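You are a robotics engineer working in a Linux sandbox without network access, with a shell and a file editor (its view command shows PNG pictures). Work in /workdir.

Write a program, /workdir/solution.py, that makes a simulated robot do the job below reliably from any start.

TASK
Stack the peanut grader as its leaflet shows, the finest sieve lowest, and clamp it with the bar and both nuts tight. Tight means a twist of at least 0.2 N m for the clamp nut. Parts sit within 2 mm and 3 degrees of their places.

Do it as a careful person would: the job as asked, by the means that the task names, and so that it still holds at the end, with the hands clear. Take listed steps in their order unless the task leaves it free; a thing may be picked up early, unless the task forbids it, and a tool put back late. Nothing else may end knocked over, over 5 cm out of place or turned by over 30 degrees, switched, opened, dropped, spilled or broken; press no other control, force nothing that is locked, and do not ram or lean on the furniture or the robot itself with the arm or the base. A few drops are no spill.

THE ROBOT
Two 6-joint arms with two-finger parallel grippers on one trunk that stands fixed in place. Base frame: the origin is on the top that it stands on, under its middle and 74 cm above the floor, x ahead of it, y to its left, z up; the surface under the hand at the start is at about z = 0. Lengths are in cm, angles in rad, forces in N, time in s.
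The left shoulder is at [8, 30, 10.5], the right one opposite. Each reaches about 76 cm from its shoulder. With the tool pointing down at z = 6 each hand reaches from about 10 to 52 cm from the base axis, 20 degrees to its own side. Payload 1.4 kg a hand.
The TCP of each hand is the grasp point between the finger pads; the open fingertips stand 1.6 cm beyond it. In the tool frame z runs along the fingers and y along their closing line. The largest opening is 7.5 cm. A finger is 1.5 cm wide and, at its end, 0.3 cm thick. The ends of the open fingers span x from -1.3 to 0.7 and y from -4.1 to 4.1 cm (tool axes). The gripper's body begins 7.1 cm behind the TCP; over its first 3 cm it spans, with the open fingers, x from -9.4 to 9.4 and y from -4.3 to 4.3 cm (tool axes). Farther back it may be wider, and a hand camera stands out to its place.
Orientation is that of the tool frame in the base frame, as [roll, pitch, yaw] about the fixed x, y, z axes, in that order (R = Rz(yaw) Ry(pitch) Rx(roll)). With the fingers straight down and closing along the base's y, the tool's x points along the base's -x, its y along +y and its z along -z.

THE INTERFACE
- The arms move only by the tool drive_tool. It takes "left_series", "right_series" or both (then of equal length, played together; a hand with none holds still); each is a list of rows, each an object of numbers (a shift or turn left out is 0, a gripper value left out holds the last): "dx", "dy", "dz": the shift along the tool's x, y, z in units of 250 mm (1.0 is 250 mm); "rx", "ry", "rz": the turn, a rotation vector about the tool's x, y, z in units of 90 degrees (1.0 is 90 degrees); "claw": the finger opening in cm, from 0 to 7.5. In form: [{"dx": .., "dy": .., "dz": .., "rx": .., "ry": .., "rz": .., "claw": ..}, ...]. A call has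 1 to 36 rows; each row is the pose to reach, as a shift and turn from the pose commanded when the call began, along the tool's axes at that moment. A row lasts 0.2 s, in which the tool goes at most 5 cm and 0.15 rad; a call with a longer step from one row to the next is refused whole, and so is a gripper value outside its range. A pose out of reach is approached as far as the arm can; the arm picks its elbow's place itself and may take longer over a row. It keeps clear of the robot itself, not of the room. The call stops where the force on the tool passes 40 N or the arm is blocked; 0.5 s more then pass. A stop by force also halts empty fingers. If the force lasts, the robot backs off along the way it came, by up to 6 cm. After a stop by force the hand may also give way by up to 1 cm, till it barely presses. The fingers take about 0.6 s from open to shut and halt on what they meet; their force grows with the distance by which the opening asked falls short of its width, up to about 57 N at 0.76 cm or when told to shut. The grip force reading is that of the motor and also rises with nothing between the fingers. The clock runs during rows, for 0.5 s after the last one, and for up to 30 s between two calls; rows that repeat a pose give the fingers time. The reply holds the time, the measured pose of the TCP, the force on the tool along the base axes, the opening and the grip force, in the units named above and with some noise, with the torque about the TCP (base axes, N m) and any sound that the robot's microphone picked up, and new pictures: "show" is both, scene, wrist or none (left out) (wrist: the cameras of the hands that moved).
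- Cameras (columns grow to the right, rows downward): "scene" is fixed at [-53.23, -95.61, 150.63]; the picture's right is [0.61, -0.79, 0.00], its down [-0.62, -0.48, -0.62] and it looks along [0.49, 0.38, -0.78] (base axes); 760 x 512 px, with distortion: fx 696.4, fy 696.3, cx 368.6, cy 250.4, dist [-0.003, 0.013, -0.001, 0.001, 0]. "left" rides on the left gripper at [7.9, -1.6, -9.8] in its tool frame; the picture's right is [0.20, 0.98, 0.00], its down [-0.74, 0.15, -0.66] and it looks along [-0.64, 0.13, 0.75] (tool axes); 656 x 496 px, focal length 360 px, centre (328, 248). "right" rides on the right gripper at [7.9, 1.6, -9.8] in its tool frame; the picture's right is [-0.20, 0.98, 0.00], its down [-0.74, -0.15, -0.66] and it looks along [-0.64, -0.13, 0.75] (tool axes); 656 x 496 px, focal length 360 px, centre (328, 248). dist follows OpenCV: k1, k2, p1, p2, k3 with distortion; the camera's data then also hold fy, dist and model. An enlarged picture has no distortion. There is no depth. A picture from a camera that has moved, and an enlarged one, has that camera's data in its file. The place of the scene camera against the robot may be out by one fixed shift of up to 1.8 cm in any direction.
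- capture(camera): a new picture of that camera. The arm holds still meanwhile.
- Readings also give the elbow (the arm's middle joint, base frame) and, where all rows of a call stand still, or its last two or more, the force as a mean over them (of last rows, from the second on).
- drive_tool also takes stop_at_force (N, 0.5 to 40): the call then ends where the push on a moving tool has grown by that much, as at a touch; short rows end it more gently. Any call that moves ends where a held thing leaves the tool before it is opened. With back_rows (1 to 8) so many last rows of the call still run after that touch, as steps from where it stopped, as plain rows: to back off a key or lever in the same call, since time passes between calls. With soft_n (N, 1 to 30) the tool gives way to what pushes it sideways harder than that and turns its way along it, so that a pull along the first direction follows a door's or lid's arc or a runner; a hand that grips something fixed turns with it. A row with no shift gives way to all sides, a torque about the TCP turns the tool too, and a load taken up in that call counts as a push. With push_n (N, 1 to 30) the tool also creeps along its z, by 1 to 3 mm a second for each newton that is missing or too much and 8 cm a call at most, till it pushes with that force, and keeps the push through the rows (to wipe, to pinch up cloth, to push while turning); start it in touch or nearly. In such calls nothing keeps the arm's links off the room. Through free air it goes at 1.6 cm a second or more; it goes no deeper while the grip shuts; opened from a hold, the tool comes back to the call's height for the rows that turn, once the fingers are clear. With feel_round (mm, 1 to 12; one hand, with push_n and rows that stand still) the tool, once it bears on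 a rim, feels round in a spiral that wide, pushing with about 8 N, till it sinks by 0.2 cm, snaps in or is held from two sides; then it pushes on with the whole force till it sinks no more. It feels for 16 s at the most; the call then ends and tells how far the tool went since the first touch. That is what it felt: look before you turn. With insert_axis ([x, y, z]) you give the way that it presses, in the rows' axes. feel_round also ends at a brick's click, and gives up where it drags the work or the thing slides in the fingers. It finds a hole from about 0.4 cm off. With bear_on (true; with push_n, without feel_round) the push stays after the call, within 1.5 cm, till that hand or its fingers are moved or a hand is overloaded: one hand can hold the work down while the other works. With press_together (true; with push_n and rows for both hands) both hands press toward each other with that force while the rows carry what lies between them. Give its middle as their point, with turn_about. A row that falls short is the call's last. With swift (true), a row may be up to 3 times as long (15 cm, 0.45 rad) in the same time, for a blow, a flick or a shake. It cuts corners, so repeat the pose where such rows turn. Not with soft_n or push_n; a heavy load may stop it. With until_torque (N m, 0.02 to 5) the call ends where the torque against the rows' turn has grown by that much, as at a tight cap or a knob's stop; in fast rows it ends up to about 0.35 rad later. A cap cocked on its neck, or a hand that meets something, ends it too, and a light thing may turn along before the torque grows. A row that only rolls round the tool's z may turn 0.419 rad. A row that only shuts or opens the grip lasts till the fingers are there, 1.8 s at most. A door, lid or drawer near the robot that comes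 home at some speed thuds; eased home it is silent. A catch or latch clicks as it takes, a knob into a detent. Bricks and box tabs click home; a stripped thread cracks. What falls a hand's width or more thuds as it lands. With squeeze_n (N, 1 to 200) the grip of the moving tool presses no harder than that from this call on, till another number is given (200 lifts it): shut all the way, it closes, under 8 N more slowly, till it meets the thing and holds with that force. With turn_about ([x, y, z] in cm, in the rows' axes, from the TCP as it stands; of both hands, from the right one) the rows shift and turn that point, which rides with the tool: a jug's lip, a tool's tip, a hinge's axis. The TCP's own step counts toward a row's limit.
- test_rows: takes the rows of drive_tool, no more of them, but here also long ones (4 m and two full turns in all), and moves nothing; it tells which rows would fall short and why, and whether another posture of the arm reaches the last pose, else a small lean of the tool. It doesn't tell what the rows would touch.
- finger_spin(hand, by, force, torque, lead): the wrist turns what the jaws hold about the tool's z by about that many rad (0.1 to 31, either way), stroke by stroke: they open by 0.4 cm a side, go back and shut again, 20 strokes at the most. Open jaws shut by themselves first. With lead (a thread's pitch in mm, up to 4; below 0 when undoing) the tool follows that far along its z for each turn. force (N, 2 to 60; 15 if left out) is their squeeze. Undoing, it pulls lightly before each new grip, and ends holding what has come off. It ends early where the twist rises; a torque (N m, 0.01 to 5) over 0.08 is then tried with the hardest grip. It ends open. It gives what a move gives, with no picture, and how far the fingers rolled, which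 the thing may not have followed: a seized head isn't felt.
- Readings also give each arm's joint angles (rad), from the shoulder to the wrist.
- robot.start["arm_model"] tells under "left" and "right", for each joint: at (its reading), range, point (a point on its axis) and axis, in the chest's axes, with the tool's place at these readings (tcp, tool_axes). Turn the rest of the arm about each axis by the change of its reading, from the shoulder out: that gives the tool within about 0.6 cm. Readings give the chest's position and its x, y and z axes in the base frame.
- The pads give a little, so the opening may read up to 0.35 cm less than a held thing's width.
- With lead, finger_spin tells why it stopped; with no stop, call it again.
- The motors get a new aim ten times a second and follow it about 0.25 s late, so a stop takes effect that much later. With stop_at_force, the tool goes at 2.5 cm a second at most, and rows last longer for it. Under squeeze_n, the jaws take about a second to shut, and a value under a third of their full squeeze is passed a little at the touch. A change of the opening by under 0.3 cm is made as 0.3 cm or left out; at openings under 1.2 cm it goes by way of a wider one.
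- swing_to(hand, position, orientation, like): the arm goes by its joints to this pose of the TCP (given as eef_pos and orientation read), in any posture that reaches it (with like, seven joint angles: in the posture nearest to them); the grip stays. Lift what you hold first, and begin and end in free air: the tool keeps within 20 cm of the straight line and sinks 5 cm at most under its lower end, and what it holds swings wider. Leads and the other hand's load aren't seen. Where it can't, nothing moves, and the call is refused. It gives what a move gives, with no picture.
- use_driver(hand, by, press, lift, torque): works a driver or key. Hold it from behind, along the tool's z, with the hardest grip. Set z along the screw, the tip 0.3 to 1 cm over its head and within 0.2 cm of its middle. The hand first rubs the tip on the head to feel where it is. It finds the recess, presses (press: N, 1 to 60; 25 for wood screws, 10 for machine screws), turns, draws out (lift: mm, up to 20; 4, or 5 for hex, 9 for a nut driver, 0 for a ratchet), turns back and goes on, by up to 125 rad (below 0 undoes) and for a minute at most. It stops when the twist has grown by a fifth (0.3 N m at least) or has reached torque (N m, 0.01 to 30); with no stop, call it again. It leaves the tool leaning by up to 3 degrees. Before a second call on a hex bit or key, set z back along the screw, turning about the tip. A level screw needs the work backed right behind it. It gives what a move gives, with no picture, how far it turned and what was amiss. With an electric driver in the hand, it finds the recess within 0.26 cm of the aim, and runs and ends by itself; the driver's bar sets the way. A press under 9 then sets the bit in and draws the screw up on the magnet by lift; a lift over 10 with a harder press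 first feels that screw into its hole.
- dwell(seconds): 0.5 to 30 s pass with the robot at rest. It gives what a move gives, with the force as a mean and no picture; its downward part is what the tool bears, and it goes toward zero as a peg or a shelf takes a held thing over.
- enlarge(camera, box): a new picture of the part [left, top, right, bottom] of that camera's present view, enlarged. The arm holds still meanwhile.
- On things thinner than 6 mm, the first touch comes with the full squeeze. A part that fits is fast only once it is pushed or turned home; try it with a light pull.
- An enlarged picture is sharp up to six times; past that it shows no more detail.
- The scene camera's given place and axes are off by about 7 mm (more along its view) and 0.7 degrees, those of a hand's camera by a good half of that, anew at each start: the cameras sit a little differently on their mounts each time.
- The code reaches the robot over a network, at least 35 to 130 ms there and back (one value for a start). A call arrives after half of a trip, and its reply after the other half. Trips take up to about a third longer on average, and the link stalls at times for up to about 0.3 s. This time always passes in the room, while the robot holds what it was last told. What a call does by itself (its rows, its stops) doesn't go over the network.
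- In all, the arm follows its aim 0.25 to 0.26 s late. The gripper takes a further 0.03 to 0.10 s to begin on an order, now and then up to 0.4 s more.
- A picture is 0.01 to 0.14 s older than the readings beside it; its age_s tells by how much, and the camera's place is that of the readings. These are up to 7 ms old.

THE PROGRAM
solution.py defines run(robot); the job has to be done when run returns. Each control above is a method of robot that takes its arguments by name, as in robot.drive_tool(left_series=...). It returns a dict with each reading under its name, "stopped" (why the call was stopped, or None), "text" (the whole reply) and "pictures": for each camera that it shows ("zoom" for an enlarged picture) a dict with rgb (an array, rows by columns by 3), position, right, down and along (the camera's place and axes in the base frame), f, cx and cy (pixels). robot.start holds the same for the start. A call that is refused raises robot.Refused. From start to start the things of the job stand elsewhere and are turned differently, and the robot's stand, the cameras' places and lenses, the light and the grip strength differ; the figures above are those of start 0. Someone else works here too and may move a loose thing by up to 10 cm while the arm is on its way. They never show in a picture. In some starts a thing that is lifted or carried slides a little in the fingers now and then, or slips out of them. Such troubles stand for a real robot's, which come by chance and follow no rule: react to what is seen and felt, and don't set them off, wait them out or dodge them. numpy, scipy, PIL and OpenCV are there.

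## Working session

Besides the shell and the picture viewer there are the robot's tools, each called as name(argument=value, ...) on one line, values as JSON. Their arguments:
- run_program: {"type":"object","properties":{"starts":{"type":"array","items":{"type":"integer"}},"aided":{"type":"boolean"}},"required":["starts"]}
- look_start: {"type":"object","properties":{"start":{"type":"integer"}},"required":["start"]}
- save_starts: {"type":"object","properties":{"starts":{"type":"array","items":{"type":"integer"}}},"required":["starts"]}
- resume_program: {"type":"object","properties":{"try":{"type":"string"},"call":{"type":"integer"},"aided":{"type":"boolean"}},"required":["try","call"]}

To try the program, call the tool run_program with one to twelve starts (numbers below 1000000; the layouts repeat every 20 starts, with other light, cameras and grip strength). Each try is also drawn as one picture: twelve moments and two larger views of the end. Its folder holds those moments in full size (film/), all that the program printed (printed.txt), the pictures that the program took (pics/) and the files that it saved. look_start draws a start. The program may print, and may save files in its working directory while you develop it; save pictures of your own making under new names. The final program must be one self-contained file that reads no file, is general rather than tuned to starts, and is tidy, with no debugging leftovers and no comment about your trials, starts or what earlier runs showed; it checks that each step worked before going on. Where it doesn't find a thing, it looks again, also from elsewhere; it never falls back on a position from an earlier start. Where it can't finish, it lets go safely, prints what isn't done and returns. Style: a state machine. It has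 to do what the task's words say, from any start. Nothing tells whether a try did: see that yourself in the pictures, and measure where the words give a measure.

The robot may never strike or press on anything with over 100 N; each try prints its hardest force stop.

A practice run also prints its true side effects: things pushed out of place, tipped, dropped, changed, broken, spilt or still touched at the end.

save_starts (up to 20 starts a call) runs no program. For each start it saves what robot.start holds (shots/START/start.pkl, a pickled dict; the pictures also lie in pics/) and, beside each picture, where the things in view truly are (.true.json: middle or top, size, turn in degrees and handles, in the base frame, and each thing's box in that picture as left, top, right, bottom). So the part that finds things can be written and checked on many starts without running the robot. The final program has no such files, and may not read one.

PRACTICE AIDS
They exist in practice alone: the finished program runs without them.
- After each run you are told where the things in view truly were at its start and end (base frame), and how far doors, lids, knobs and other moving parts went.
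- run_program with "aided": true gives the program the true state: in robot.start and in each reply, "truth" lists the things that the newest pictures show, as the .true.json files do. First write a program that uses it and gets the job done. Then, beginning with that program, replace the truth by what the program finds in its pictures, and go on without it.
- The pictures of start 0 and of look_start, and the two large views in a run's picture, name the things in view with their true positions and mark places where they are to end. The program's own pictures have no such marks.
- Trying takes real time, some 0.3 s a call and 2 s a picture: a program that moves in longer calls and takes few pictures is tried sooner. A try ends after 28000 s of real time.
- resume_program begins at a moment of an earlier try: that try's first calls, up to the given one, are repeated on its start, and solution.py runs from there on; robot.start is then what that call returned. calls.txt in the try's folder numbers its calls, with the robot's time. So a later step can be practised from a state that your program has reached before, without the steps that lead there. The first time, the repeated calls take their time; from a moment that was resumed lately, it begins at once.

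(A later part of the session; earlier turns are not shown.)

```bash
cd /workdir && cat src/60_arm.py
```

```text
# ---------------------------------------------------------------------------------------------------
# Driving the arms

FRICTION = np.array([0.006, 0.022, 0.02, 0.023, 0.018, 0.016])
GIVE = np.array([0.3, 0.3, 0.3, 3.1, 3.1, 3.1]) * 1e-3
MASSES = {"bar": 0.39, "pan": 0.24, "lid": 0.2, **dict.fromkeys(SIEVES, 0.12), **dict.fromkeys(NUTS, 0.03)}
SQUEEZE = 200
CLOSE_UP = 2.0
MISHAPS = ("out of reach", "leant on")


def usual_lags(hand, joints):
    """How far the joints trail their commands, going down and up; the shoulder does so the more, the more it bears."""
    shoulder, _, _, wrist, _ = skeleton(hand, joints)[1]
    torque = 0.105 * UPPER_ARM * np.sin(joints[1]) + 0.205 * norm((wrist - shoulder)[:2])
    lags = np.array([-FRICTION, FRICTION]) - [0, 0, 0.003, 0.003, 0, 0]
    lags[:, 1] = -0.007 - 0.003 * abs(torque), 0.007 + 0.0015 * abs(torque)
    return lags


class Arm:
    """One arm. Its joints are soft, so commands lead the wanted angles by what friction holds back.

    Both arms share the record of their commanded poses, as a stop of either resets both.
    """

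    def __init__(self, robot, hand, commands):
        self.robot, self.hand, self.reply, self.commands = robot, hand, robot.start, commands
        picture = robot.start["pictures"][hand]
        self.given_mount = inverse(self.reading) @ camera_pose(picture)
        self.mount, self.offsets = self.given_mount, np.zeros(6)
        self.gains = white_balance(picture["rgb"])
        self.extra_lags = np.zeros((2, 6))
        self.load = None

    @property
    def reading(self):
        rot = Rotation.from_euler("xyz", self.reply[self.hand + "_orientation"]).as_matrix()
        return pose(rot, self.reply[self.hand + "_eef_pos"])

    @property
    def joints(self):
        return joints_for(self.hand, self.reading)

    @property
    def tool(self):
        """Where the tool truly is, as far as the calibration knows."""
        return forward(self.hand, self.joints + self.offsets)

    @property
    def opening(self):
        return self.reply[self.hand + "_opening"]

    @property
    def twist(self):
        """The torque on the tool about the vertical."""
        return self.reply[self.hand + "_wrist_torque"][2]

    def commanded(self):
        """The commanded pose; where that is unknown, the arm is first told to stay as it is."""
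        if self.hand not in self.commands:
            here, keys = self.reading, ("_eef_pos", "_orientation", "_joint angles")
            position, orientation, like = (list(self.reply[self.hand + key]) for key in keys)
            try:
                self.reply = self.robot.swing_to(hand=self.hand, position=position, orientation=orientation, like=like)
            except self.robot.Refused:
                pass
            self.commands[self.hand] = here
        return self.commands[self.hand]

    def lags(self, joints):
        return usual_lags(self.hand, joints) + self.extra_lags

    def sag(self, joints):
        """How far commands must lead the joints to bear the load's weight."""
        if self.load is None:
            return np.zeros(6)
        heights = (forward(self.hand, joints + 1e-4 * np.eye(7, 6)) @ self.load.frame)[:, 2, 3]
        return MASSES[self.load.name] * GIVE * (heights[:6] - heights[6]) / 1e-4

    def send(self, commands, claw=None, **options):
        commands = through(self.commanded(), commands, 4.5, 0.14)
        for first in range(0, len(commands), 36):
            batch = commands[first:first + 36]
            steps = offset(np.eye(4), inverse(self.commanded()) @ batch) / ([25] * 3 + [np.pi / 2] * 3)
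            rows = [dict(zip(("dx", "dy", "dz", "rx", "ry", "rz"), step.tolist())) for step in steps]
            if claw is not None:
                rows[0]["claw"] = float(claw)
            self.reply = self.robot.drive_tool(**{self.hand + "_series": rows}, **options)
            self.commands[self.hand] = batch[-1]
            mishap = self.reply["stopped"] or next((words for words in MISHAPS if words in self.reply["text"]), None)
            if mishap:
                self.commands.clear()
                raise Trouble(f"{self.hand} arm: {mishap}")

    def follow(self, tools, free=True):
        """Move through true tool poses. In free air, the friction is learnt from where the joints come to rest."""
        aims = joints_for(self.hand, np.asarray(tools)) - self.offsets
        if joint_margin(aims).min() < min(0, joint_margin(self.joints)) - 0.03:
            raise Trouble(f"the {self.hand} hand does not reach that far")
        push = joints_for(self.hand, self.commanded()) - self.joints - self.sag(self.joints)
        held, run, commands = self.joints, np.zeros(6), []
        for aim in aims:
            change = np.where(np.abs(aim - held) > 0.0015, aim - held, 0)
            push = np.where(change == 0, 0.5 * push, np.choose(change > 0, self.lags(aim)))
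            run, held = np.where(run * change > 0, run, 0) + change, held + change
            commands.append(np.clip(held + push + self.sag(aim), JOINT_LOW + 0.01, JOINT_HIGH - 0.01))
        self.send(forward(self.hand, np.array(commands + commands[-1:] * 2)))
        if free:
            if norm(self.tool[:3, 3] - tools[-1][:3, 3]) > 2.0:
                raise Trouble(f"the {self.hand} hand is held back")
            observed = commands[-1] - self.joints - self.sag(self.joints) - usual_lags(self.hand, self.joints)
            sound = (np.array([-run, run]) > 0.012) & (np.abs(observed) < FRICTION)
            self.extra_lags += 0.45 * sound * (observed - self.extra_lags)

    def line(self, goal, shift=1.5, free=True):
        self.follow(straight(self.tool, goal, shift), free)

    def settle(self, goal, tolerance=0.07, tries=5):
        """Creep up on a pose in free air. A twitch of the last joint makes the arm take even the smallest step."""
        aim = joints_for(self.hand, goal) - self.offsets
        limits, sag = usual_lags(self.hand, aim) + np.outer([-1.15, 1.15], FRICTION), self.sag(aim)
        for _ in range(tries):
            error = offset(self.tool, goal)
            if norm(error[:3] * [1, 1, 0.5]) < tolerance and norm(error[3:]) < 0.003 + tolerance / 10:
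                break
            short = aim - self.joints
            push = joints_for(self.hand, self.commanded()) - self.joints - sag
            lag = np.choose(short > 0, self.lags(aim))
            push = np.where(np.abs(short) > 0.0017, np.where(push / lag > 0.7, push, 0.7 * lag) + 0.75 * short, 0.6 * push)
            push = np.clip(push, *limits)
            twitch = np.copysign(0.022, push) * (np.arange(6) == 5)
            self.send(forward(self.hand, self.joints + sag + np.array([push, push - twitch, push])))

    def feel_round(self, force):
        """Press the load down and feel round with it till it sinks."""
        self.relax()
        down = self.commanded()[:3, :3].T @ -UP
        self.reply = self.robot.drive_tool(**{self.hand + "_series": [{}] * 3}, push_n=force, feel_round=5, insert_axis=down.tolist())
        self.commands.clear()

    def relax(self):
        """Stop pushing: command the pose that the arm has."""
        self.send([self.reading])

    def open(self, opening):
        if abs(self.opening - opening) > 0.25:
            self.send([self.commanded()] * 2, claw=opening, squeeze_n=SQUEEZE)

    def shut(self, squeeze=SQUEEZE):
        self.send([self.commanded()] * 2, claw=0, squeeze_n=squeeze)

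    def shot(self, picture, masked=True):
        tool = self.tool
        shot = Shot(picture, tool @ self.mount, self.gains)
        shot.arm, shot.joints = self, self.joints
        in_front = False
        if self.load is not None and self.load.name == "bar":
            in_front = shot.silhouette(apply(tool @ self.load.frame, BAR_CORNERS), 14)
        for hull in gripper_hulls(self.opening) if masked else ():
            is_far = hull[:, 1].min() * self.mount[1, 3] < 0 < hull[:, 1].min() * hull[:, 1].max()
            shot.free[shot.silhouette(apply(tool, hull), 5) & ~np.logical_and(in_front, is_far)] = 0
        return shot

    def look(self):
        self.send([self.commanded()], show="wrist")
        return self.shot(self.reply["pictures"][self.hand])

    def close_up(self, shot, point):
        """An enlarged picture of what lies round a point in the shot that was just taken."""
        size = np.array(shot.free.shape[::-1])
        half = size * np.clip(CLOSE_UP * shot.focal / size[1] / shot.depth(point), 1 / 12, 1 / 2)
        middle = np.clip(shot.pixels(point), half, size - half)
        return self.shot(self.robot.enlarge(camera=self.hand, box=np.r_[middle - half, middle + half].tolist())["pictures"]["zoom"])


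class Calibration:
    """A Kalman filter over each arm's joint offsets and camera mount, and the stand's place and turn."""

    def __init__(self, world):
        self.world = world
        self.state = np.zeros(27)
        self.covariance = np.diag(np.square(([0.03] * 6 + [0.35] * 3 + [0.009] * 3) * 2 + [1, 1, 1]))
        self.kept = self.state.copy(), self.covariance.copy()

    def keep(self):
        """Make what is known now the point to restart from."""
        self.kept = self.state.copy(), self.covariance.copy()

    def restart(self):
        self.state, self.covariance = (array.copy() for array in self.kept)
        self.publish()

    @staticmethod
    def part(arm):
        return slice(0, 12) if arm.hand == "left" else slice(12, 24)

    def tool(self, shot, state):
        return forward(shot.arm.hand, shot.joints + state[..., self.part(shot.arm)][..., :6])

    def camera(self, shot, state):
        return self.tool(shot, state) @ nudged(shot.arm.given_mount, state[..., self.part(shot.arm)][..., 6:])

    @staticmethod
    def stand(state):
        return flat(state[..., 24], state[..., 25], BOARD_TOP, state[..., 26])

    def reset_stand(self, frame, shift, yaw):
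        """Start anew from a guess at the stand's pose."""
        self.state[24:] = *frame[:2, 3], bearing(frame[:3, 0])
        self.covariance[24:], self.covariance[:, 24:] = 0, 0
        self.covariance[24:, 24:] = np.diag(np.square([shift, shift, yaw]))
        self.publish()

    def loosen(self, shift, yaw):
        """Allow for the stand having been pushed a little."""
        self.covariance[24:, 24:] += np.diag(np.square([shift, shift, yaw]))

    def linearised(self, shot, expected, seen, state):
        """The misfit between a frame that the state expects and the camera saw, its slopes, and the joints' play."""
        states = state + 1e-5 * np.vstack([np.zeros(27), np.eye(27)])
        misfits = offset(expected(states), self.camera(shot, states) @ inverse(shot.camera) @ seen)
        slopes = (misfits[1:] - misfits[0]).T / 1e-5
        joints = slopes[:, self.part(shot.arm)][:, :6]
        return misfits[0], slopes, joints @ joints.T * 0.003 ** 2 + spread(0.04, 0.04, 0.15, 0.15)

    def doubt(self, shot):
        """The covariance of the stand's pose as a shot would show it."""
        _, slopes, play = self.linearised(shot, self.stand, self.stand(self.state), self.state)
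        return slopes @ self.covariance @ slopes.T + play

    def observe(self, shot, expected, fit):
        state = self.state
        for _ in range(3):
            misfit, slopes, play = self.linearised(shot, expected, fit.frame, state)
            gain = self.covariance @ slopes.T @ np.linalg.inv(slopes @ self.covariance @ slopes.T + play + 2 * fit.covariance)
            state = self.state - gain @ (misfit + slopes @ (self.state - state))
        self.state, self.covariance = state, self.covariance - gain @ slopes @ self.covariance
        self.publish()

    def publish(self):
        world = self.world
        for arm in world.arms.values():
            own = self.state[self.part(arm)]
            arm.offsets, arm.mount = own[:6], nudged(arm.given_mount, own[6:])
        if "stand" in world.things:
            change = self.stand(self.state) @ inverse(world.things["stand"])
            for name in ["stand"] + world.built:
                world.things[name] = change @ world.things[name]
```

```bash
cd /workdir && cat src/50_vision.py | sed -n 1,300p
```

```text
# ---------------------------------------------------------------------------------------------------
# Vision: shapes are laid over pictures, scored by their edges and colours, and fitted

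DIRECTIONS = 8
GRADIENT_STEP = np.float32(1e-4)
COLOURS = ("red", "yellow", "green", "blue", "slate", "steel", "black", "wood")
TINTS = {"pan": (35, 0.15), "blue": (223, 0.55), "green": (110, 0.5), "yellow": (44, 0.85), "red": (4, 0.8)}


def ramp(value, zero, one):
    return np.clip((value - zero) / (one - zero), 0, 1)


def white_balance(rgb):
    """Gains that make the pale parts of a picture grey."""
    pixels = rgb.reshape(-1, 3).astype(np.float32) + 1
    pale = pixels[(pixels.min(1) > 0.76 * pixels.max(1)) & (pixels.max(1) > 90) & (pixels.max(1) < 250)]
    if len(pale) < 2000:
        return np.ones(3, np.float32)
    return np.median(pale.mean(1, keepdims=True) / pale, axis=0)


def colour_maps(rgb):
    """How well each pixel matches each of COLOURS, from 0 to 1."""
    hue, saturation, value = cv2.split(cv2.cvtColor(cv2.GaussianBlur(rgb.astype(np.float32) / 255, (0, 0), 1.0),
                                                    cv2.COLOR_RGB2HSV))

    def near(middle, width):
        return ramp(np.abs(wrap(hue - middle, 360)), width + 8, width)

    lit = ramp(value, 0.06, 0.12)
    yellow = near(50, 11) * ramp(saturation + 0.02 * (hue - 42), 0.72, 0.86) * lit
    surround = cv2.resize(cv2.blur(cv2.dilate(value[::4, ::4], np.ones((15, 15))), (9, 9)), value.shape[::-1])
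    dark = ramp(value / np.maximum(surround, 0.35), 0.42, 0.28)
    return [near(0, 11) * ramp(saturation, 0.45, 0.6) * lit, yellow,
            near(112, 32) * ramp(saturation, 0.33, 0.47) * lit, near(222, 18) * ramp(saturation, 0.25, 0.55) * lit,
            near(205, 40) * ramp(saturation, 0.03, 0.12) * ramp(saturation, 0.62, 0.5) * ramp(value, 0.8, 0.65) * lit,
            ramp(saturation, 0.36, 0.22) * (1 - dark), dark * ramp(saturation * value, 0.14, 0.07),
            near(35, 12) * ramp(saturation, 0.22, 0.34) * (1 - yellow) * lit]


def camera_pose(picture):
    left, _, right = np.linalg.svd(np.column_stack([picture["right"], picture["down"], picture["along"]]))
    return pose(left @ right, picture["position"])


class Shot:
    """A picture with its camera's pose; parts that the robot covers can be blanked."""

    def __init__(self, picture, camera, gains):
        self.rgb, self.focal, self.camera, self.gains = picture["rgb"], picture["f"], camera, gains
        self.centre = np.array([picture["cx"], picture["cy"]]) - 0.5
        smooth = cv2.GaussianBlur(np.log(self.rgb.astype(np.float32) + 20), (0, 0), 0.9)
        self.gradient = [(cv2.Scharr(smooth, -1, dx, 1 - dx) / 32 / GRADIENT_STEP).astype(np.int16) for dx in (1, 0)]
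        self.free = np.pad(np.ones(np.subtract(self.rgb.shape[:2], 6), np.uint8), 3)
        self.pyramid = []
        self.arm = self.joints = None

    def pixels(self, points):
        local = apply(inverse(self.camera), points)
        return self.centre + self.focal * local[..., :2] / np.maximum(local[..., 2:], 0.5)

    def depth(self, points):
        return (points - self.camera[:3, 3]) @ self.camera[:3, 2]

    def shows(self, points):
        column, row = np.clip(np.round(self.pixels(points)), 0, np.subtract(self.free.shape[::-1], 1)).astype(int).T
        return (self.free[row, column] > 0) & (self.depth(points) > 2)

    def silhouette(self, points, border):
        """Which pixels the convex hull of some points covers, with a border."""
        hull, mask = cv2.convexHull(self.pixels(points).astype(np.int32)), np.zeros_like(self.free)
        cv2.fillConvexPoly(mask, hull, 1)
        return cv2.polylines(mask, [hull], True, 1, 2 * border) > 0

    def blank_balls(self, balls):
        for ball, pixel, depth in zip(balls, self.pixels(balls[:, :3]), self.depth(balls[:, :3])):
            if depth > 2 * ball[3]:
                cv2.circle(self.free, pixel.astype(int).tolist(), int(self.focal * ball[3] / depth), 0, -1)

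    def maps(self, level):
        """Evidence for each edge direction and colour, at the picture's size halved level times."""
        if not self.pyramid:
            gradient = [part * GRADIENT_STEP for part in self.gradient]
            edges = [edge_strength(*gradient, np.cos(angle), np.sin(angle))[0]
                     for angle in np.linspace(0, np.pi, DIRECTIONS, endpoint=False, dtype=np.float32)]
            edges = [(edge / (edge + 0.04) * self.free).astype(np.float32) for edge in edges]
            colours, free = colour_maps(self.rgb * self.gains), self.free.astype(np.float32)
            for _ in range(6):
                edges = [cv2.dilate(edge, np.ones((3, 3))) for edge in edges]
                soft = np.array([cv2.GaussianBlur(edge, (0, 0), 1.0) for edge in edges])
                layers = np.concatenate([soft - 0.5 * soft.mean(0) - 0.15, np.array(colours) - 0.5]) * free
                self.pyramid.append(np.pad((100 * layers).astype(np.int8), ((0, 0), (1, 1), (1, 1))))
                edges = [edge[::2, ::2] for edge in edges]
                colours, free = [cv2.pyrDown(colour.astype(np.float32)) for colour in colours], cv2.pyrDown(free)
        return self.pyramid[min(level, 5)], 2 ** min(level, 5)

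    def nearest_edges(self, pixels, normals, reach):
        """For each pixel, how far along its normal an edge lies, and how clear that edge is."""
        shifts = np.arange(-reach - 1, reach + 1.01, 0.5)
        where = (pixels[:, None] + normals[:, None] * shifts[:, None]).astype(np.float32)
        gradient = [cv2.remap(part, where, None, cv2.INTER_LINEAR) * GRADIENT_STEP for part in self.gradient]
        strength, across = edge_strength(*gradient, normals[:, None, :1], normals[:, None, 1:])
        peaks = np.zeros_like(strength)
        peaks[:, 2:-2] = strength[:, 2:-2] * (across[:, 2:-2] >= across[:, 3:-1]) * (across[:, 2:-2] > across[:, 1:-3])
        clear = peaks / (peaks + 0.03) * (peaks > 0.008)
        rows, best = np.arange(len(pixels)), np.maximum((clear * np.exp(-(shifts / reach) ** 2)).argmax(1), 2)
        before, peak, after = (across[rows, best + step] for step in (-2, 0, 2))
        fine = np.clip(0.5 * (after - before) / np.maximum(2 * peak - before - after, 1e-6), -0.5, 0.5)
        return shifts[best] + fine, clear[rows, best]


def edge_strength(dx, dy, cos, sin):
    across, along = (np.sqrt(np.einsum("...i,...i", part, part)) for part in (dx * cos + dy * sin, dx * sin - dy * cos))
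    return np.maximum(across - 1.3 * along, 0), across


class Overlay:
    """What a shot would show of some things in a scene, moved as one about a pivot.

    A cropped one leaves out what lies beyond the picture, so that nothing is gained by moving into view.
    """

    def __init__(self, shot, scene, names, pivot, shapes=SHAPES, cropped=False):
        self.shot, self.pivot, self.precision = shot, pose(np.eye(3), pivot), shapes[names[0]].precision
        eye = shot.camera[:3, 3]
        rows, layers, weights = [], [], []
        for name in names:
            shape, frame = shapes[name], scene[name]
            lines = shape.edges + [flanks(tube, apply(inverse(frame), eye), count) for tube, count in shape.outlines]
            for label, part in [("edge", np.vstack(lines))] + list(shape.spots.items()):
                rows.append(np.hstack([apply(frame, part[:, :3]), part[:, 3:] @ frame[:3, :3].T]))
                layer = -1 if label.endswith("edge") else DIRECTIONS + COLOURS.index(label.split()[-1])
                weight = (2.5 if layer < 0 else 1.0) * (-0.5 if label.startswith("not") else 1.0)
                layers.append(np.full(len(part), layer))
                weights.append(np.full(len(part), weight))
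        rows, layers, weights = np.vstack(rows), np.concatenate(layers), np.concatenate(weights)
        own = np.ones(len(rows), bool)
        for name in names:
            own &= ~hidden(shapes[name].solids, scene[name], rows[:, :3], eye)
        for layer, weight in set(zip(layers, weights)):
            group = (layers == layer) & (weights == weight)
            weights[group] /= max(1, (group & own).sum())
        self.edge_count = (own & (layers < 0) & (weights > 0)).sum()
        for name in set(scene) - set(names) - {"board"}:
            own &= ~hidden(shapes[name].solids, scene[name], rows[:, :3], eye)
        own &= shot.depth(rows[:, :3]) > 2
        if cropped:
            own &= (np.abs(shot.pixels(rows[:, :3]) - shot.centre) < np.divide(shot.free.shape[::-1], 2) + 15).all(1)
        self.points, self.tangents = rows[own, :3] - pivot, rows[own, 3:]
        self.layers, self.weights = layers[own], weights[own]
        self.is_edge = self.layers < 0
        normals = self.project(np.zeros(6))[2]
        self.layers[self.is_edge] = np.round(bearing(normals) * DIRECTIONS / np.pi) % DIRECTIONS
        self.is_edge &= self.weights > 0

    def project(self, step):
        """The edge points' places, pixels and normals, and how their pixels move along these with the step."""
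        frame, shot = nudged(self.pivot, step), self.shot
        points = apply(frame, self.points[self.is_edge])
        pixels = shot.pixels(points)
        normals = (shot.pixels(points + 0.01 * self.tangents[self.is_edge] @ frame[:3, :3].T) - pixels)[:, ::-1] * [1, -1]
        normals /= norm(normals)[:, None] + 1e-12
        rates = np.column_stack([normals * shot.focal, -((pixels - shot.centre) * normals).sum(1)])
        rates = rates @ shot.camera[:3, :3].T / np.maximum(shot.depth(points), 2)[:, None]
        return points, pixels, normals, np.hstack([rates, np.cross(points - frame[:3, 3], rates)])

    def evidence(self, steps, tolerance, colour=1.0):
        """How much the picture's edges, and its colours by that share, speak for each step, allowing for so many pixels."""
        maps, scale = self.shot.maps(int(max(0, round(np.log2(tolerance / 2)))))
        lens = np.column_stack([np.eye(3)[:, :2] * self.shot.focal / scale, [*(self.shot.centre / scale + 1.5), 1]])
        matrices = (lens @ (inverse(self.shot.camera) @ nudged(self.pivot, steps))[:, :3]).astype(np.float32)
        homogeneous = np.vstack([self.points.T, np.ones(len(self.points))]).astype(np.float32)
        u, v, w = (matrices[:, row] @ homogeneous for row in range(3))
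        w = np.maximum(w, 0.5)
        _, height, width = maps.shape
        cells = np.clip(v / w, 0, height - 1).astype(np.int32) * width + np.clip(u / w, 0, width - 1).astype(np.int32)
        weights = np.where(self.layers < DIRECTIONS, 0.01, 0.01 * colour) * self.weights
        return maps.ravel()[cells + (self.layers * height * width).astype(np.int32)] @ weights.astype(np.float32)

    def is_other_ring(self, name, step):
        """Whether the wall's hue and saturation are nearer to those of another ring than to those of the one named."""
        points = apply(nudged(self.pivot, step), self.points[(self.layers >= DIRECTIONS) & (self.weights > 0)])
        column, row = self.shot.pixels(points[self.shot.shows(points)]).round().astype(int).T
        if name not in TINTS or len(row) < 6:
            return False
        rgb = np.median(self.shot.rgb[row, column], axis=0) * self.shot.gains / 255
        hue, saturation, _ = cv2.cvtColor(np.float32([[rgb]]), cv2.COLOR_RGB2HSV)[0, 0]
        apart = {ring: abs(tint[1] * np.exp(1j * (tint[0] - hue) * DEG) - saturation) for ring, tint in TINTS.items()}
        return apart[name] > min(apart.values()) + 0.1

    def polish(self, step, prior, reaches=(4, 3, 2, 2)):
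        """Fit the edges from a nearby step; prior is the inverse covariance of steps about zero."""
        information, matched = prior, np.zeros(0)
        for reach in reaches:
            points, pixels, normals, rates = self.project(step)
            shown = self.shot.shows(points)
            if shown.sum() < 8:
                return Fit(step, np.linalg.inv(prior))
            noise = np.hypot(0.6, self.precision * self.shot.focal / self.shot.depth(points[shown]))
            gaps, clear = self.shot.nearest_edges(pixels[shown], normals[shown], max(reach, round(np.median(noise))))
            rates, change = rates[shown], np.zeros(6)
            for _ in range(3):
                misfit = (gaps - rates @ change) / noise
                weights = clear / noise ** 2 / (1 + (2 * misfit / reach) ** 2) * min(1, 40 / len(gaps))
                information = prior + rates.T @ (rates * weights[:, None])
                change = np.linalg.solve(information, rates.T @ (weights * gaps) - prior @ step)
            step = offset(self.pivot, nudged(nudged(self.pivot, step), change))
            matched = np.minimum(1, 2 * clear) * (np.abs(misfit) < 1.5)
        evidence, sharpness = (self.evidence(step[None], 2 * np.median(noise), colour)[0] for colour in (1.0, 0.25))
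        return Fit(step, np.linalg.inv(information), evidence, sharpness, matched.mean(), len(matched) / self.edge_count)

    def swarm(self, covariance, metric, colour):
        """The steps that the picture speaks for most, narrowed down from coarse to fine."""
        prior, tolerance = np.linalg.inv(covariance), 2.0
        while np.linalg.det(np.eye(6) + covariance @ metric / tolerance ** 2) > 60 ** 2:
            tolerance *= 2
        steps = 1.2 * RANDOM.normal(size=(2500, 6)) @ np.linalg.cholesky(covariance).T
        while tolerance >= 2:
            jitter = np.linalg.cholesky(np.linalg.inv(2 * prior + 2 * metric / tolerance ** 2)).T
            for scale in (1.0, 0.6):
                scores = self.evidence(steps, tolerance, colour) - unlikeliness(steps, prior)
                best = steps[np.argsort(-scores)[:60 if tolerance > 2 else 20]]
                children = best[RANDOM.integers(len(best), size=700)] + scale * RANDOM.normal(size=(700, 6)) @ jitter
                steps = np.vstack([best, children])
            tolerance /= 2
        return list(best[::4])

    def neighbours(self, step, prior, metric):
        """Promising steps a few pixels from this one and from each other; edges that run side by side are easily mixed up."""
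        jitter = np.linalg.cholesky(np.linalg.inv(prior / 4 + metric / 6)).T
        steps = step + RANDOM.normal(size=(1500, 6)) @ jitter * RANDOM.uniform(0.3, 1.5, (1500, 1))
        chosen = [step]
        for other in steps[np.argsort(unlikeliness(steps, prior) - self.evidence(steps, 2, 0.0))[:300]]:
            apart = chosen - other
            if len(chosen) <= 8 and ((apart @ metric) * apart).sum(1).min() > 1.5 ** 2:
                chosen.append(other)
        return chosen[1:]


def unlikeliness(steps, prior):
    return 0.004 * ((steps @ prior) * steps).sum(-1)


@dataclass
class Fit:
    """A step of a shape, its covariance, the evidence for it, and the shares of edges matched and in view.

    Evidence and merit tell what a thing is; sharpness and closeness, which trust colours less, tell just where.
    """
    step: np.ndarray
    covariance: np.ndarray
    evidence: float = -1.0
    sharpness: float = -1.0
    matched: float = 0.0
    seen: float = 0.0
    frame: np.ndarray = None
    mistaken: bool = False

    @property
    def merit(self):
        return self.evidence + 1.5 * self.matched * self.seen

    @property
    def closeness(self):
        return self.sharpness + 1.5 * self.matched * self.seen


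def spread(shift, lift, tilt, yaw):
    return np.diag(np.square([shift, shift, lift, tilt * DEG, tilt * DEG, yaw * DEG]))


def locate(shot, scene, names, covariance, frame=None, shapes=SHAPES, rough=False):
    """Find things near their places in the scene; covariance is that of the frame that they move with."""
    frame = scene[names[0]] if frame is None else frame
    overlay = Overlay(shot, scene, names, frame[:3, 3], shapes, cropped=names == ["bar"] and not rough)
    prior = np.linalg.inv(covariance)
    points, _, _, rates = overlay.project(np.zeros(6))
    inside = norm(shot.pixels(points) - shot.centre) < 1.3 * norm(shot.centre)
    if inside.sum() < 8:
        return Fit(np.zeros(6), covariance, frame=frame)
    metric = rates[inside].T @ rates[inside] / inside.sum()

    def worth(fit):
        return (fit.merit if rough else fit.closeness) - unlikeliness(fit.step, prior)

    steps = overlay.swarm(covariance, metric, 1.0) + ([] if rough else overlay.swarm(covariance, metric, 0.0))
    fit = max((overlay.polish(step, prior) for step in steps), key=worth)
    if not rough:
        fit = max([fit] + [overlay.polish(step, prior, (3, 2, 2)) for step in overlay.neighbours(fit.step, prior, metric)], key=worth)
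    found = nudged(frame, fit.step)
    moved = scene | {name: found @ inverse(frame) @ scene[name] for name in names}
    last = Overlay(shot, moved, names, found[:3, 3], shapes)
    last.points = apply(pose(frame[:3, :3] @ found[:3, :3].T, np.zeros(3)), last.points)
    last.tangents, last.pivot = last.tangents @ found[:3, :3] @ frame[:3, :3].T, overlay.pivot
    fit = last.polish(fit.step, prior, (3, 2, 2))
    fit.frame, fit.mistaken = nudged(frame, fit.step), last.is_other_ring(names[0], fit.step)
    return fit
```

```bash
cd /workdir && cat lib/dev.py; cat lib/zhand.py; cat lib/nutbias.py
```

```text
import sys,time,pickle,copy,traceback; sys.path.insert(0,'/workdir'); sys.path.insert(0,'/workdir/lib')
import main as m; from main import *
from feas import from_truth
np.set_printoptions(precision=2,suppress=True,linewidth=200)
STD=('t:','stops so far','left_','right_','chest','head pan','right joints allow','left joints allow')
LOG=None
def log(*a):
    global LOG
    if LOG is None: LOG=open('log.txt','w')
    print(*a,file=LOG,flush=True)
class Tap:
    def __init__(s,robot): s.r=robot; s.n=0; s.start=robot.start; s.Refused=robot.Refused; s.truth=robot.start.get('truth'); s.t=0
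    def __getattr__(s,k):
        f=getattr(s.r,k)
        def g(**a):
            r=f(**a); s.n+=1; x=[l for l in r['text'].split('\n') if not l.startswith(STD) and l.strip() and 'picture' not in l]; s.truth=r.pop('truth',None) or s.truth; s.t=r.get('t',s.t)
            if k not in('capture','enlarge') and (x or r['stopped']): log(f'      [{s.n} {k}]',r['stopped'],' | '.join(x)[:300])
            return r
        return g
SHOTS=[]
def extra(shot):
    a=getattr(shot,'arm',None)
    return a and dict(command=None if a.hand not in a.commands else joints_for(a.hand,a.commands[a.hand]),reply={k:v for k,v in a.reply.items() if k.startswith(a.hand)},mount=a.mount,given=a.given_mount,offsets=a.offsets,load=a.load and (a.load.name,a.load.frame))
def install(tap):
    init=Shot.__init__
    def shot_init(s,p,c,g):
        init(s,p,c,g); s.id=len(SHOTS); s.call=tap.n; s.truth=tap.truth; SHOTS.append(None)
    Shot.__init__=shot_init
    loc=m.locate
    def locate_(shot,scene,names,cov,frame=None,shapes=SHAPES,rough=False):
        f=loc(shot,scene,names,cov,frame,shapes,rough); f.shot=shot.id
        if SHOTS[shot.id] is None:
            SHOTS[shot.id]=1; pickle.dump(dict(jpg=cv2.imencode('.png',shot.rgb)[1],f=shot.focal,c=shot.centre+.5,gains=shot.gains,free=np.packbits(shot.free),hand=getattr(getattr(shot,'arm',None),'hand','scene'),truth=shot.truth,call=shot.call,joints=getattr(shot,'joints',None),extra=extra(shot)),open(f's{shot.id}.pkl','wb'))
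        pickle.dump((shot.id,shot.camera,dict(scene),list(names),cov,frame,None if shapes is SHAPES else shapes,copy.copy(f)),open('fits.pkl','ab')); locate_.n+=1
        log(f'        fit {locate_.n-1} s{shot.id} {names[0]}{"+" if len(names)>1 else ""} ev {f.evidence:.2f} cl {f.closeness:.2f} m {f.matched:.2f} seen {f.seen:.2f} step {f.step[:3]} {f.step[3:]/DEG}')
        return f
    locate_.n=0; m.locate=locate_
def errors(job,tap,names=None):
    if not tap.truth: return ''
    L=from_truth(tap.start['truth'])|from_truth(tap.truth) if not job.world.built else from_truth(tap.truth); out=[]
    L|={k:v for k,v in from_truth(tap.start['truth']).items() if k in NUTS and not job.world.built}
    for n,T in job.world.things.items():
        if names and n not in names: continue
        c=[L[k] for k in (NUTS if n in NUTS else [n]) if k in L]
        if c:
            e=min((T[:3,3]-x[:3,3] for x in c),key=norm); out.append(f'{n} {e}')
    return ' '.join(out)
def true_rel(tap,name):
    """true pose of a part in the true stand's axes"""
    if not tap.truth: return ''
    L=from_truth(tap.truth)
    c=[k for k in (NUTS if name in NUTS else [name]) if k in L]
    if 'stand' in L: tap.stand=L['stand']
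    if not c or not hasattr(tap,'stand'): return ''
    k=max(c,key=lambda k:L[k][2,3]); return f'TRUE {apply(inverse(tap.stand),L[k][:3,3])} tilt {slant(L[k])/DEG:.0f}'
def snapshot(job):
    w=job.world
    return dict(things=dict(w.things),built=list(w.built),state=job.eyes.calibration.state.copy(),cov=job.eyes.calibration.covariance.copy(),scene=job.eyes.scene_camera,sg=job.eyes.scene_gains,
      arms={h:dict(extra_lags=a.extra_lags.copy(),command=a.commands.get(h),load=a.load,gains=a.gains,given_mount=a.given_mount) for h,a in w.arms.items()},tight=list(job.tight),stops=dict(job.stops),name=job.name,pictures=job.robot.start['pictures'])
MOVES=[]; T0=time.time()
def instrument(tap,stop=None):
    def wrapm(cls,n,post):
        f=getattr(cls,n)
        def g(s,*a,**k):
            r=f(s,*a,**k); post(s,r,*a); return r
        g.__name__=n; setattr(cls,n,g)
    wrapm(Job,'sight',lambda s,r:log(f'    sight [{tap.n}] {r[:3]} {r[3:]/DEG} load {s.plan.arm.load.frame[:3,3]} F {s.plan.arm.reply[s.plan.arm.hand+"_wrist_force"]} {true_rel(tap,s.name)}'))
    wrapm(Eyes,'placed',lambda s,r,n,*a:log(f'    placed [{tap.n}] {n}',None if r is None else f'{r[:3,3]} tilt {slant(r)/DEG:.1f}',true_rel(tap,n)))
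    wrapm(Arm,'shut',lambda s,r,*a:log(f'    shut [{tap.n}] {s.opening}'))
    pt=m.plan_transfer
    def pt_(*a,f=pt):
        p=f(*a); log(f'    plan {p.name} {p.arm.hand} lean {p.lean/DEG:.0f} side {p.side} pick {p.heading/DEG:.0f} place {to_params(p.goal@p.hold)[3:5]/DEG} final {p.final} goal {p.goal[:3,3]} slant {slant(p.goal)/DEG:.0f}'); return p
    m.plan_transfer=pt_; pr=m.plan_righting; m.plan_righting=lambda *a:pt_(*a,f=pr)
    bs=m.best_stroke
    def bs_(*a):
        r=bs(*a); log(f'    stroke {r.arm.hand} lean {r.lean/DEG:.0f} {r.first/DEG:.0f}..{r.last/DEG:.0f} merit {r.merit:.1f}'); return r
    m.best_stroke=bs_
    ro=World.route
    def ro_(s,arm,goal,want):
        try: return ro(s,arm,goal,want)
        except Trouble:
            pickle.dump((s.things,s.built,{h:(a.tool,a.offsets,a.mount,a.opening,a.load) for h,a in s.arms.items()},arm.hand,goal,want),open(f'route{tap.n}.pkl','wb')); raise
    World.route=ro_
    fo=Arm.follow
    def fo_(s,t,free=True):
        fo(s,t,free)
        if not free and len(t)<=3 and s.opening<2.9 and s.load is None: log(f'    piece [{tap.n}] twist {s.twist} F {s.reply[s.hand+"_wrist_force"]} grip {s.reply[s.hand+"_grasp_force"]} lag {offset(s.tool,t[-1])[:3]} {offset(s.tool,t[-1])[5]/DEG:.1f}')
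    Arm.follow=fo_
    wrapm(Arm,'feel_round',lambda s,r,*a:log(f'    felt [{tap.n}] t={tap.t:.0f}'))
    rl=Arm.relax
    def rl_(s):
        log(f'    relax [{tap.n}] twist {s.twist} F {s.reply[s.hand+"_wrist_force"]} grip {s.reply[s.hand+"_grasp_force"]}'); rl(s)
    Arm.relax=rl_
    wrapm(Job,'take_nut',lambda s,r:log(f'    idle {s.spin.idles} drift {s.spin.drift}'))
    sd=Arm.send; se=Arm.settle
    def sd_(s,c,*a,**k):
        q0=s.joints; sd(s,c,*a,**k); MOVES.append((tap.n,s.hand,q0,joints_for(s.hand,np.asarray(c)),s.joints,getattr(s,'aim',None)))
    def se_(s,goal,*a):
        s.aim=joints_for(s.hand,goal)-s.offsets; n=tap.n; e0=offset(s.tool,goal); se(s,goal,*a); s.aim=None; e=offset(s.tool,goal)
        log(f'        settle {tap.n-n} calls {e0[:3]} -> {e[:3]} {e[3:]/DEG}')
    Arm.send=sd_; Arm.settle=se_
def drive(robot,stop=lambda job,name:False,resume=None):
    tap=Tap(robot)
    if resume: tap.start=dict(robot.start,pictures=pickle.load(open(resume,'rb')).get('pictures') or pickle.load(open('/workdir/shots/19/start.pkl','rb'))['pictures'])
    install(tap); instrument(tap); job=Job(tap); st=job.lift_hands; seq=[]
    if resume:
        S=pickle.load(open(resume,'rb')); w=job.world; w.things=S['things']; w.built=S['built']; job.tight=S['tight']; c=job.eyes.calibration; c.state=S['state']; c.covariance=S['cov']
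        job.eyes.scene_camera=S['scene']; job.calibrated=True; job.eyes.scene_gains=S['sg']
        for h,a in w.arms.items(): a.__dict__.update(S['arms'][h])
        for n in ['stand']+w.built:
            T=w.things[n]; w.things[n]=flat(*T[:2,3],BOARD_TOP+PLATE_TOP+NESTING*STACK.index(n) if n in STACK else T[2,3],bearing(T[:3,0]))
        c.publish(); st=job.choose
    try:
      while st is not None:
        nm=st.__name__
        if nm=='choose': pickle.dump(snapshot(job),open(f'snap{tap.n}.pkl','wb'))
        if stop(job,nm): break
        log(f'{nm} {job.name} [{tap.n}] t={tap.t:.0f} cpu={time.process_time():.0f} real={time.time()-T0:.0f}'); seq.append((nm,job.name))
        try: st=st()
        except (Trouble,tap.Refused) as e:
            log('  TROUBLE',e); print(f'[{tap.n}] {nm}: {e}'); job.trouble,st=e,job.recover
        if nm in('take_stock','survey'): log('  ',errors(job,tap,None if nm=='take_stock' else ['stand','board']),'MISSING',[n for n in PARTS if n not in job.world.things])
    except Exception: traceback.print_exc(file=sys.stdout); log(traceback.format_exc())
    pickle.dump(MOVES,open('moves.pkl','wb'))
    if tap.truth:
        tap.capture(camera='scene'); L=from_truth(tap.truth)
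        if 'stand' in L: print('END',' '.join(f"{n[:3]} {apply(inverse(L['stand']),L[n][:3,3])+[0,0,.05]}" for n in PARTS if n in L))
    print('built',len(job.world.built),'tight',len(job.tight),'setbacks',job.setbacks,'calls',tap.n,'t',tap.t,f'cpu {time.process_time():.0f}')
    return job
def quick_nuts():
    tn=Job.turn_nut
    def turn_nut(s):
        if s.spin.count<2: return tn(s)
        arm=s.spin.stroke.arm; s.see_nut(arm); s.tight.append(s.name); arm.line(shifted(arm.tool,2.5*UP)); return s.choose
    Job.turn_nut=turn_nut
def pack(sh): return dict(png=cv2.imencode('.png',sh.rgb)[1],f=sh.focal,c=sh.centre+.5,gains=sh.gains,free=np.packbits(sh.free),camera=sh.camera,hand=getattr(sh.arm,'hand','scene'))
def stock_dump():
    """stop after take_stock and save all that it works on"""
    sp=Eyes.spot; keep={}
    def spot(s,name,shots,*a):
        if not keep:
            s.robot.capture(camera='scene'); keep['x']=1
            pickle.dump(dict(shots=[pack(x) for x in shots],small=pack(s.overview(1)),things=dict(s.world.things),truth=s.robot.truth,arms={h:(a.tool,a.offsets,a.mount) for h,a in s.world.arms.items()}),open('stock.pkl','wb'))
        return sp(s,name,shots,*a)
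    Eyes.spot=spot
def which(robot):
    """the snapshot that belongs to the moment this run was resumed from"""
    import glob,re
    t=robot.start.get('t',0)
    if t<1: return None
    here={h:np.array(robot.start[h+'_eef_pos']) for h in SIDE}; best=(9,None)
    for f in glob.glob('/workdir/runs/0[3-9]*/log.txt')+glob.glob('/workdir/runs/1*/log.txt'):
        for n,tt in re.findall(r'^choose .*\[(\d+)\] t=(\d+)',open(f).read(),re.M):
            if abs(int(tt)-t)<1.1:
                p=f.replace('log.txt',f'snap{n}.pkl'); S=pickle.load(open(p,'rb'))
                d=sum(norm(S['arms'][h]['command'][:3,3]-here[h]) for h in SIDE if S['arms'][h]['command'] is not None)
                best=min(best,(d,p))
    print('resume',best); return best[1]
def force_find():
    """after the first stop of the bar on the knob, pretend that it was not seen"""
    rl=Job.release; done=[]
    def release(s):
        r=rl(s)
        if s.name=='bar' and not s.plan.final and s.plan.goal[2,3]>9 and not done: done.append(1); return s.find
        return r
    Job.release=release
def bias_bar(b):
    """spoil the lengthwise estimate of the bar over the studs"""
    st=Job.seat_tool
    def seat_tool(s,stand):
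        return st(s,stand@flat(b,0,0) if s.name=='bar' and s.plan.final else stand)
    Job.seat_tool=seat_tool
def watch_strokes(limit=14,split=True):
    """enlarged scene pictures of the stack at each stage of a stroke"""
    ctx={}
    def snap(label):
        job=ctx.get('job')
        if job is None: return
        if 'box' not in ctx:
            whole=job.robot.start['pictures']['scene']; p=Shot(whole,job.eyes.scene_camera,job.eyes.scene_gains).pixels(job.world.things['stand'][:3,3][None]+[0,0,10])[0]
            ctx['box']=np.r_[p-[76,51],p+[76,51]].tolist(); ctx['n']=0
        r=job.robot.enlarge(camera='scene',box=ctx['box']); a=ctx['arm']
        cv2.imwrite(f"w{ctx['n']:03d}.png",r['pictures']['zoom']['rgb'][...,::-1])
        L=from_truth(job.robot.truth); 
        log(f"  W {ctx['n']} {label} tool {a.tool[:3,3]} F {a.reply[a.hand+'_wrist_force']} T {a.reply[a.hand+'_wrist_torque']} "+' '.join(f"{n[:3]} {L[n][:3,3]}" for n in ('stand','lid','bar') if n in L))
        pickle.dump((ctx['n'],label,a.tool,a.commands.get(a.hand),a.reading,job.robot.truth,job.spin and job.spin.nut),open('watch.pkl','ab')); ctx['n']+=1
    def wrap_(n):
        f=getattr(Arm,n)
        def g(s,*a,**k):
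            ctx['arm']=s
            if n=='follow' and split and ctx.get('job') and k.get('free')==False and len(a[0])>8 and ctx['job'].spin.count%2==0:
                for part in np.array_split(np.asarray(a[0]),4): f(s,part,**k); snap('part')
                return
            r=f(s,*a,**k); snap(n); return r
        setattr(Arm,n,g)
    for n in('shut','follow','relax','open'): wrap_(n)
    tn=Job.turn_nut
    def turn_nut(s):
        if s.spin.count>=limit: return None
        ctx['job']=s; ctx['arm']=s.spin.stroke.arm; snap('start'); return tn(s)
    Job.turn_nut=turn_nut
def watch_shuts(limit,variant):
    """enlarged scene pictures before and after each shut of a stroke"""
    ctx={}
    def snap(label,a):
        job=ctx['job']
        if 'box' not in ctx:
            whole=job.robot.start['pictures']['scene']; p=Shot(whole,job.eyes.scene_camera,job.eyes.scene_gains).pixels(job.world.things['stand'][:3,3][None]+[0,0,10])[0]
            ctx['box']=np.r_[p-[76,51],p+[76,51]].tolist(); ctx['n']=0
        r=job.robot.enlarge(camera='scene',box=ctx['box'])
        cv2.imwrite(f"w{ctx['n']:03d}.png",r['pictures']['zoom']['rgb'][...,::-1])
        last=ctx.get('tool',a.tool); ctx['tool']=a.tool; d=offset(np.eye(4),inverse(last)@a.tool)
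        log(f"  W {ctx['n']} {label} t {job.robot.t:.1f} moved(tool axes) {d[:3]} {d[3:]/DEG} open {a.opening} grip {a.reply[a.hand+'_grasp_force']} F {a.reply[a.hand+'_wrist_force']}")
        pickle.dump((ctx['n'],label),open('watch.pkl','ab')); ctx['n']+=1
    sh=Arm.shut
    def shut(s,sq=SQUEEZE):
        if 'job' not in ctx: return sh(s,sq)
        snap('before',s); variant(s,sq,sh,lambda l:snap(l,s),ctx['job'])
    Arm.shut=shut
    tn=Job.turn_nut
    def turn_nut(s):
        if s.spin.count>=limit: return None
        ctx['job']=s; return tn(s)
    Job.turn_nut=turn_nut
def is_layout(robot,k):
    from feas import layout
    return bool(robot.start.get('truth')) and norm(from_truth(robot.start['truth'])['stand'][:2,3]-layout(k)['stand'][:2,3])<0.3
def force_resurvey():
    ca=Job.calibrate; done=[]
    def calibrate(s):
        r=ca(s)
        if not done: done.append(1); s.calibrated=False; raise Trouble('forced')
        return r
    Job.calibrate=calibrate
import sys; sys.path.insert(0,'/workdir/lib')
from zfit import *
def fine2(nt=20,nh=8,nb=32,nl=16,nf=6,nbore=0,pr=0.01,**_):
    head,boss=Tube(0.42,1.4,0.47,1.33),Tube(0.42,0.865,0.04,0.4)
    e=[circle(1.3,1.4,nt),circle(0.865,0.04,nb)]+[circle(1.35,0.44,nl)]*(nl>0)+([circle(0.5,1.4,nh)] if nh else [])+([circle(0.42,1.32,nbore)] if nbore else [])
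    return replace(SHAPES[NUTS[0]],solids=[Tube(0.42,1.35,0.4,1.4),Tube(0.42,0.865,0,0.4)],edges=e,outlines=[(head,6),(boss,nf)],spots={},precision=pr)
def hand(shot,mount,load,shapes,scales=(2,4,7),good=0.75,cost=0.3,tilt=2,**_):
    name=load.name; tool=shot.camera@inverse(mount); frame=tool@clamped(load)
    grip=pose(frame[:3,:3],apply(tool,np.array([0,0,0.8]))); axes=np.kron(np.eye(2),tool[:3,:3]); fits=[]
    for scale in scales:
        slide=0.1
        slack=np.array([slide,0.02,slide,0.4*DEG,tilt*DEG,0.4*DEG])*scale+[0,0.02,0,0.4*DEG,0,0.4*DEG]
        fits.append(locate(shot,{name:frame},[name],axes@np.diag(slack**2)@axes.T,grip,shapes))
        fit=max(fits,key=lambda fit:fit.closeness-cost*norm(fit.step[:3]))
        if is_there(fit) and fit.matched>good: break
    return Load(name,inverse(tool)@fit.frame@inverse(grip)@frame,True),fit,len(fits)
RAY=np.array([-0.55,0,0.835])
def pitch(f): return np.arctan2(-f[0,2],-f[2,2])/DEG
def one(a):
    e,kw,seed=a; rng=np.random.default_rng(seed); sh=unpack(e['zoom']); n=e['name']; fr=e['load']
    if seed:
        c=pose(np.eye(3),np.array([0,0,1.1])); fr=nudged(c,np.r_[rng.normal()*0.25,0,rng.normal()*0.25,0,rng.normal()*3*DEG,0])@inverse(c)@fr
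    load=Load(n,fr); res=[]
    for k in range(2):
        load,fit,tries=hand(sh,e['mount'],load,{n:fine2(**kw)},**kw)
        res.append((load.frame[:3,3]@RAY,pitch(load.frame)-pitch(e['load']),fit.matched,tries,is_there(fit)))
    return res
if __name__=='__main__':
    from multiprocessing import Pool
    D=[e for e in data() if e['load'] is not None]
    V=eval(sys.argv[1]); S=range(int(sys.argv[2]))
    with Pool(2) as p: R=np.array(p.map(one,[(e,kw,s) for e in D for kw in V for s in S])).reshape(len(D),len(V),len(S),2,5)
    for i,e in enumerate(D):
        if len(sys.argv)>3: print(f"{e['id']:7s}{e['label']:8s}",' | '.join(f"{np.median(r[:,1,0]):.2f}±{np.ptp(r[:,:,0]):.2f} p{np.median(r[:,1,1]):4.1f}±{np.ptp(r[:,:,1]):.1f} m{r[:,1,2].min():.2f}" for r in R[i]))
    ref=np.median(R[...,1,0].reshape(len(D),-1),1)[:,None]; pref=np.median(R[...,1,1].reshape(len(D),-1),1)[:,None,None]
    for v,kw in enumerate(V):
        r=R[:,v]
        print(kw,'mean depth',r[:,:,1,0].mean().round(3),'sd first',(r[:,:,0,0]-ref).std().round(3),'sd last',(r[:,:,1,0]-ref).std().round(3),'bad',(np.abs(r[:,:,:,0]-ref[...,None])>0.25).mean().round(3),'pitch bad',(np.abs(r[:,:,:,1]-pref)>2).mean().round(3),'tries',r[...,3].mean().round(2),'there',r[...,4].mean().round(3),'m',r[...,2].mean().round(2))
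import sys,re,glob; sys.path.insert(0,'/workdir/lib')
from vf import *
from feas import from_truth
for d in sorted(sum([glob.glob(f'/workdir/runs/{r}*') for r in sys.argv[1:]],[])):
    try: L=[l.rstrip() for l in open(d+'/log.txt')]
    except: continue
    F=None; lean=hand=None; cur=None; rows=[]; nutfit=None
    for l in L:
        m_=re.match(r'\s+stroke (\w+) lean (\d+)',l)
        if m_: hand,lean=m_.groups()
        if not l.startswith(' '):
            cur=l
            if l.startswith('start_nut') and rows:
                r=np.mean(rows,0); print(d.split('/')[-1],hand,lean,len(rows),'along %.2f across %.2f up %.2f'%tuple(r[:3]),'load',r[3:].round(2))
            if not l.startswith('align'): rows=[]
        m_=re.match(r'\s+fit (\d+) s(\d+) (posts|stand)',l)
        if m_: last=int(m_[1]); sid=m_[2]
        if l.strip().startswith('sight') and 'nut' in cur and cur.startswith('align') and 'TRUE' in l:
            F=F or fits(d); cam=F[last][1]
            num=lambda s:np.array(s.split(),float)
            g=re.findall(r'\[([^\]]*)\]',l); est=num(g[1]); true=num(g[-1]); load=num(g[3])
            tr=pickle.load(open(f'{d}/s{sid}.pkl','rb'))['truth']; T=from_truth(tr)
            if 'stand' not in T or abs(abs(true[0])-7)>2.5: continue
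            S=T['stand']; e=S[:3,:3]@(true-[np.sign(true[0])*7,0,19.15])+est   # true minus believed
            ray=cam[:3,2]*[1,1,0]; ray/=norm(ray); rows.append([e@ray,e@np.cross(UP,ray),e[2],*load])
```

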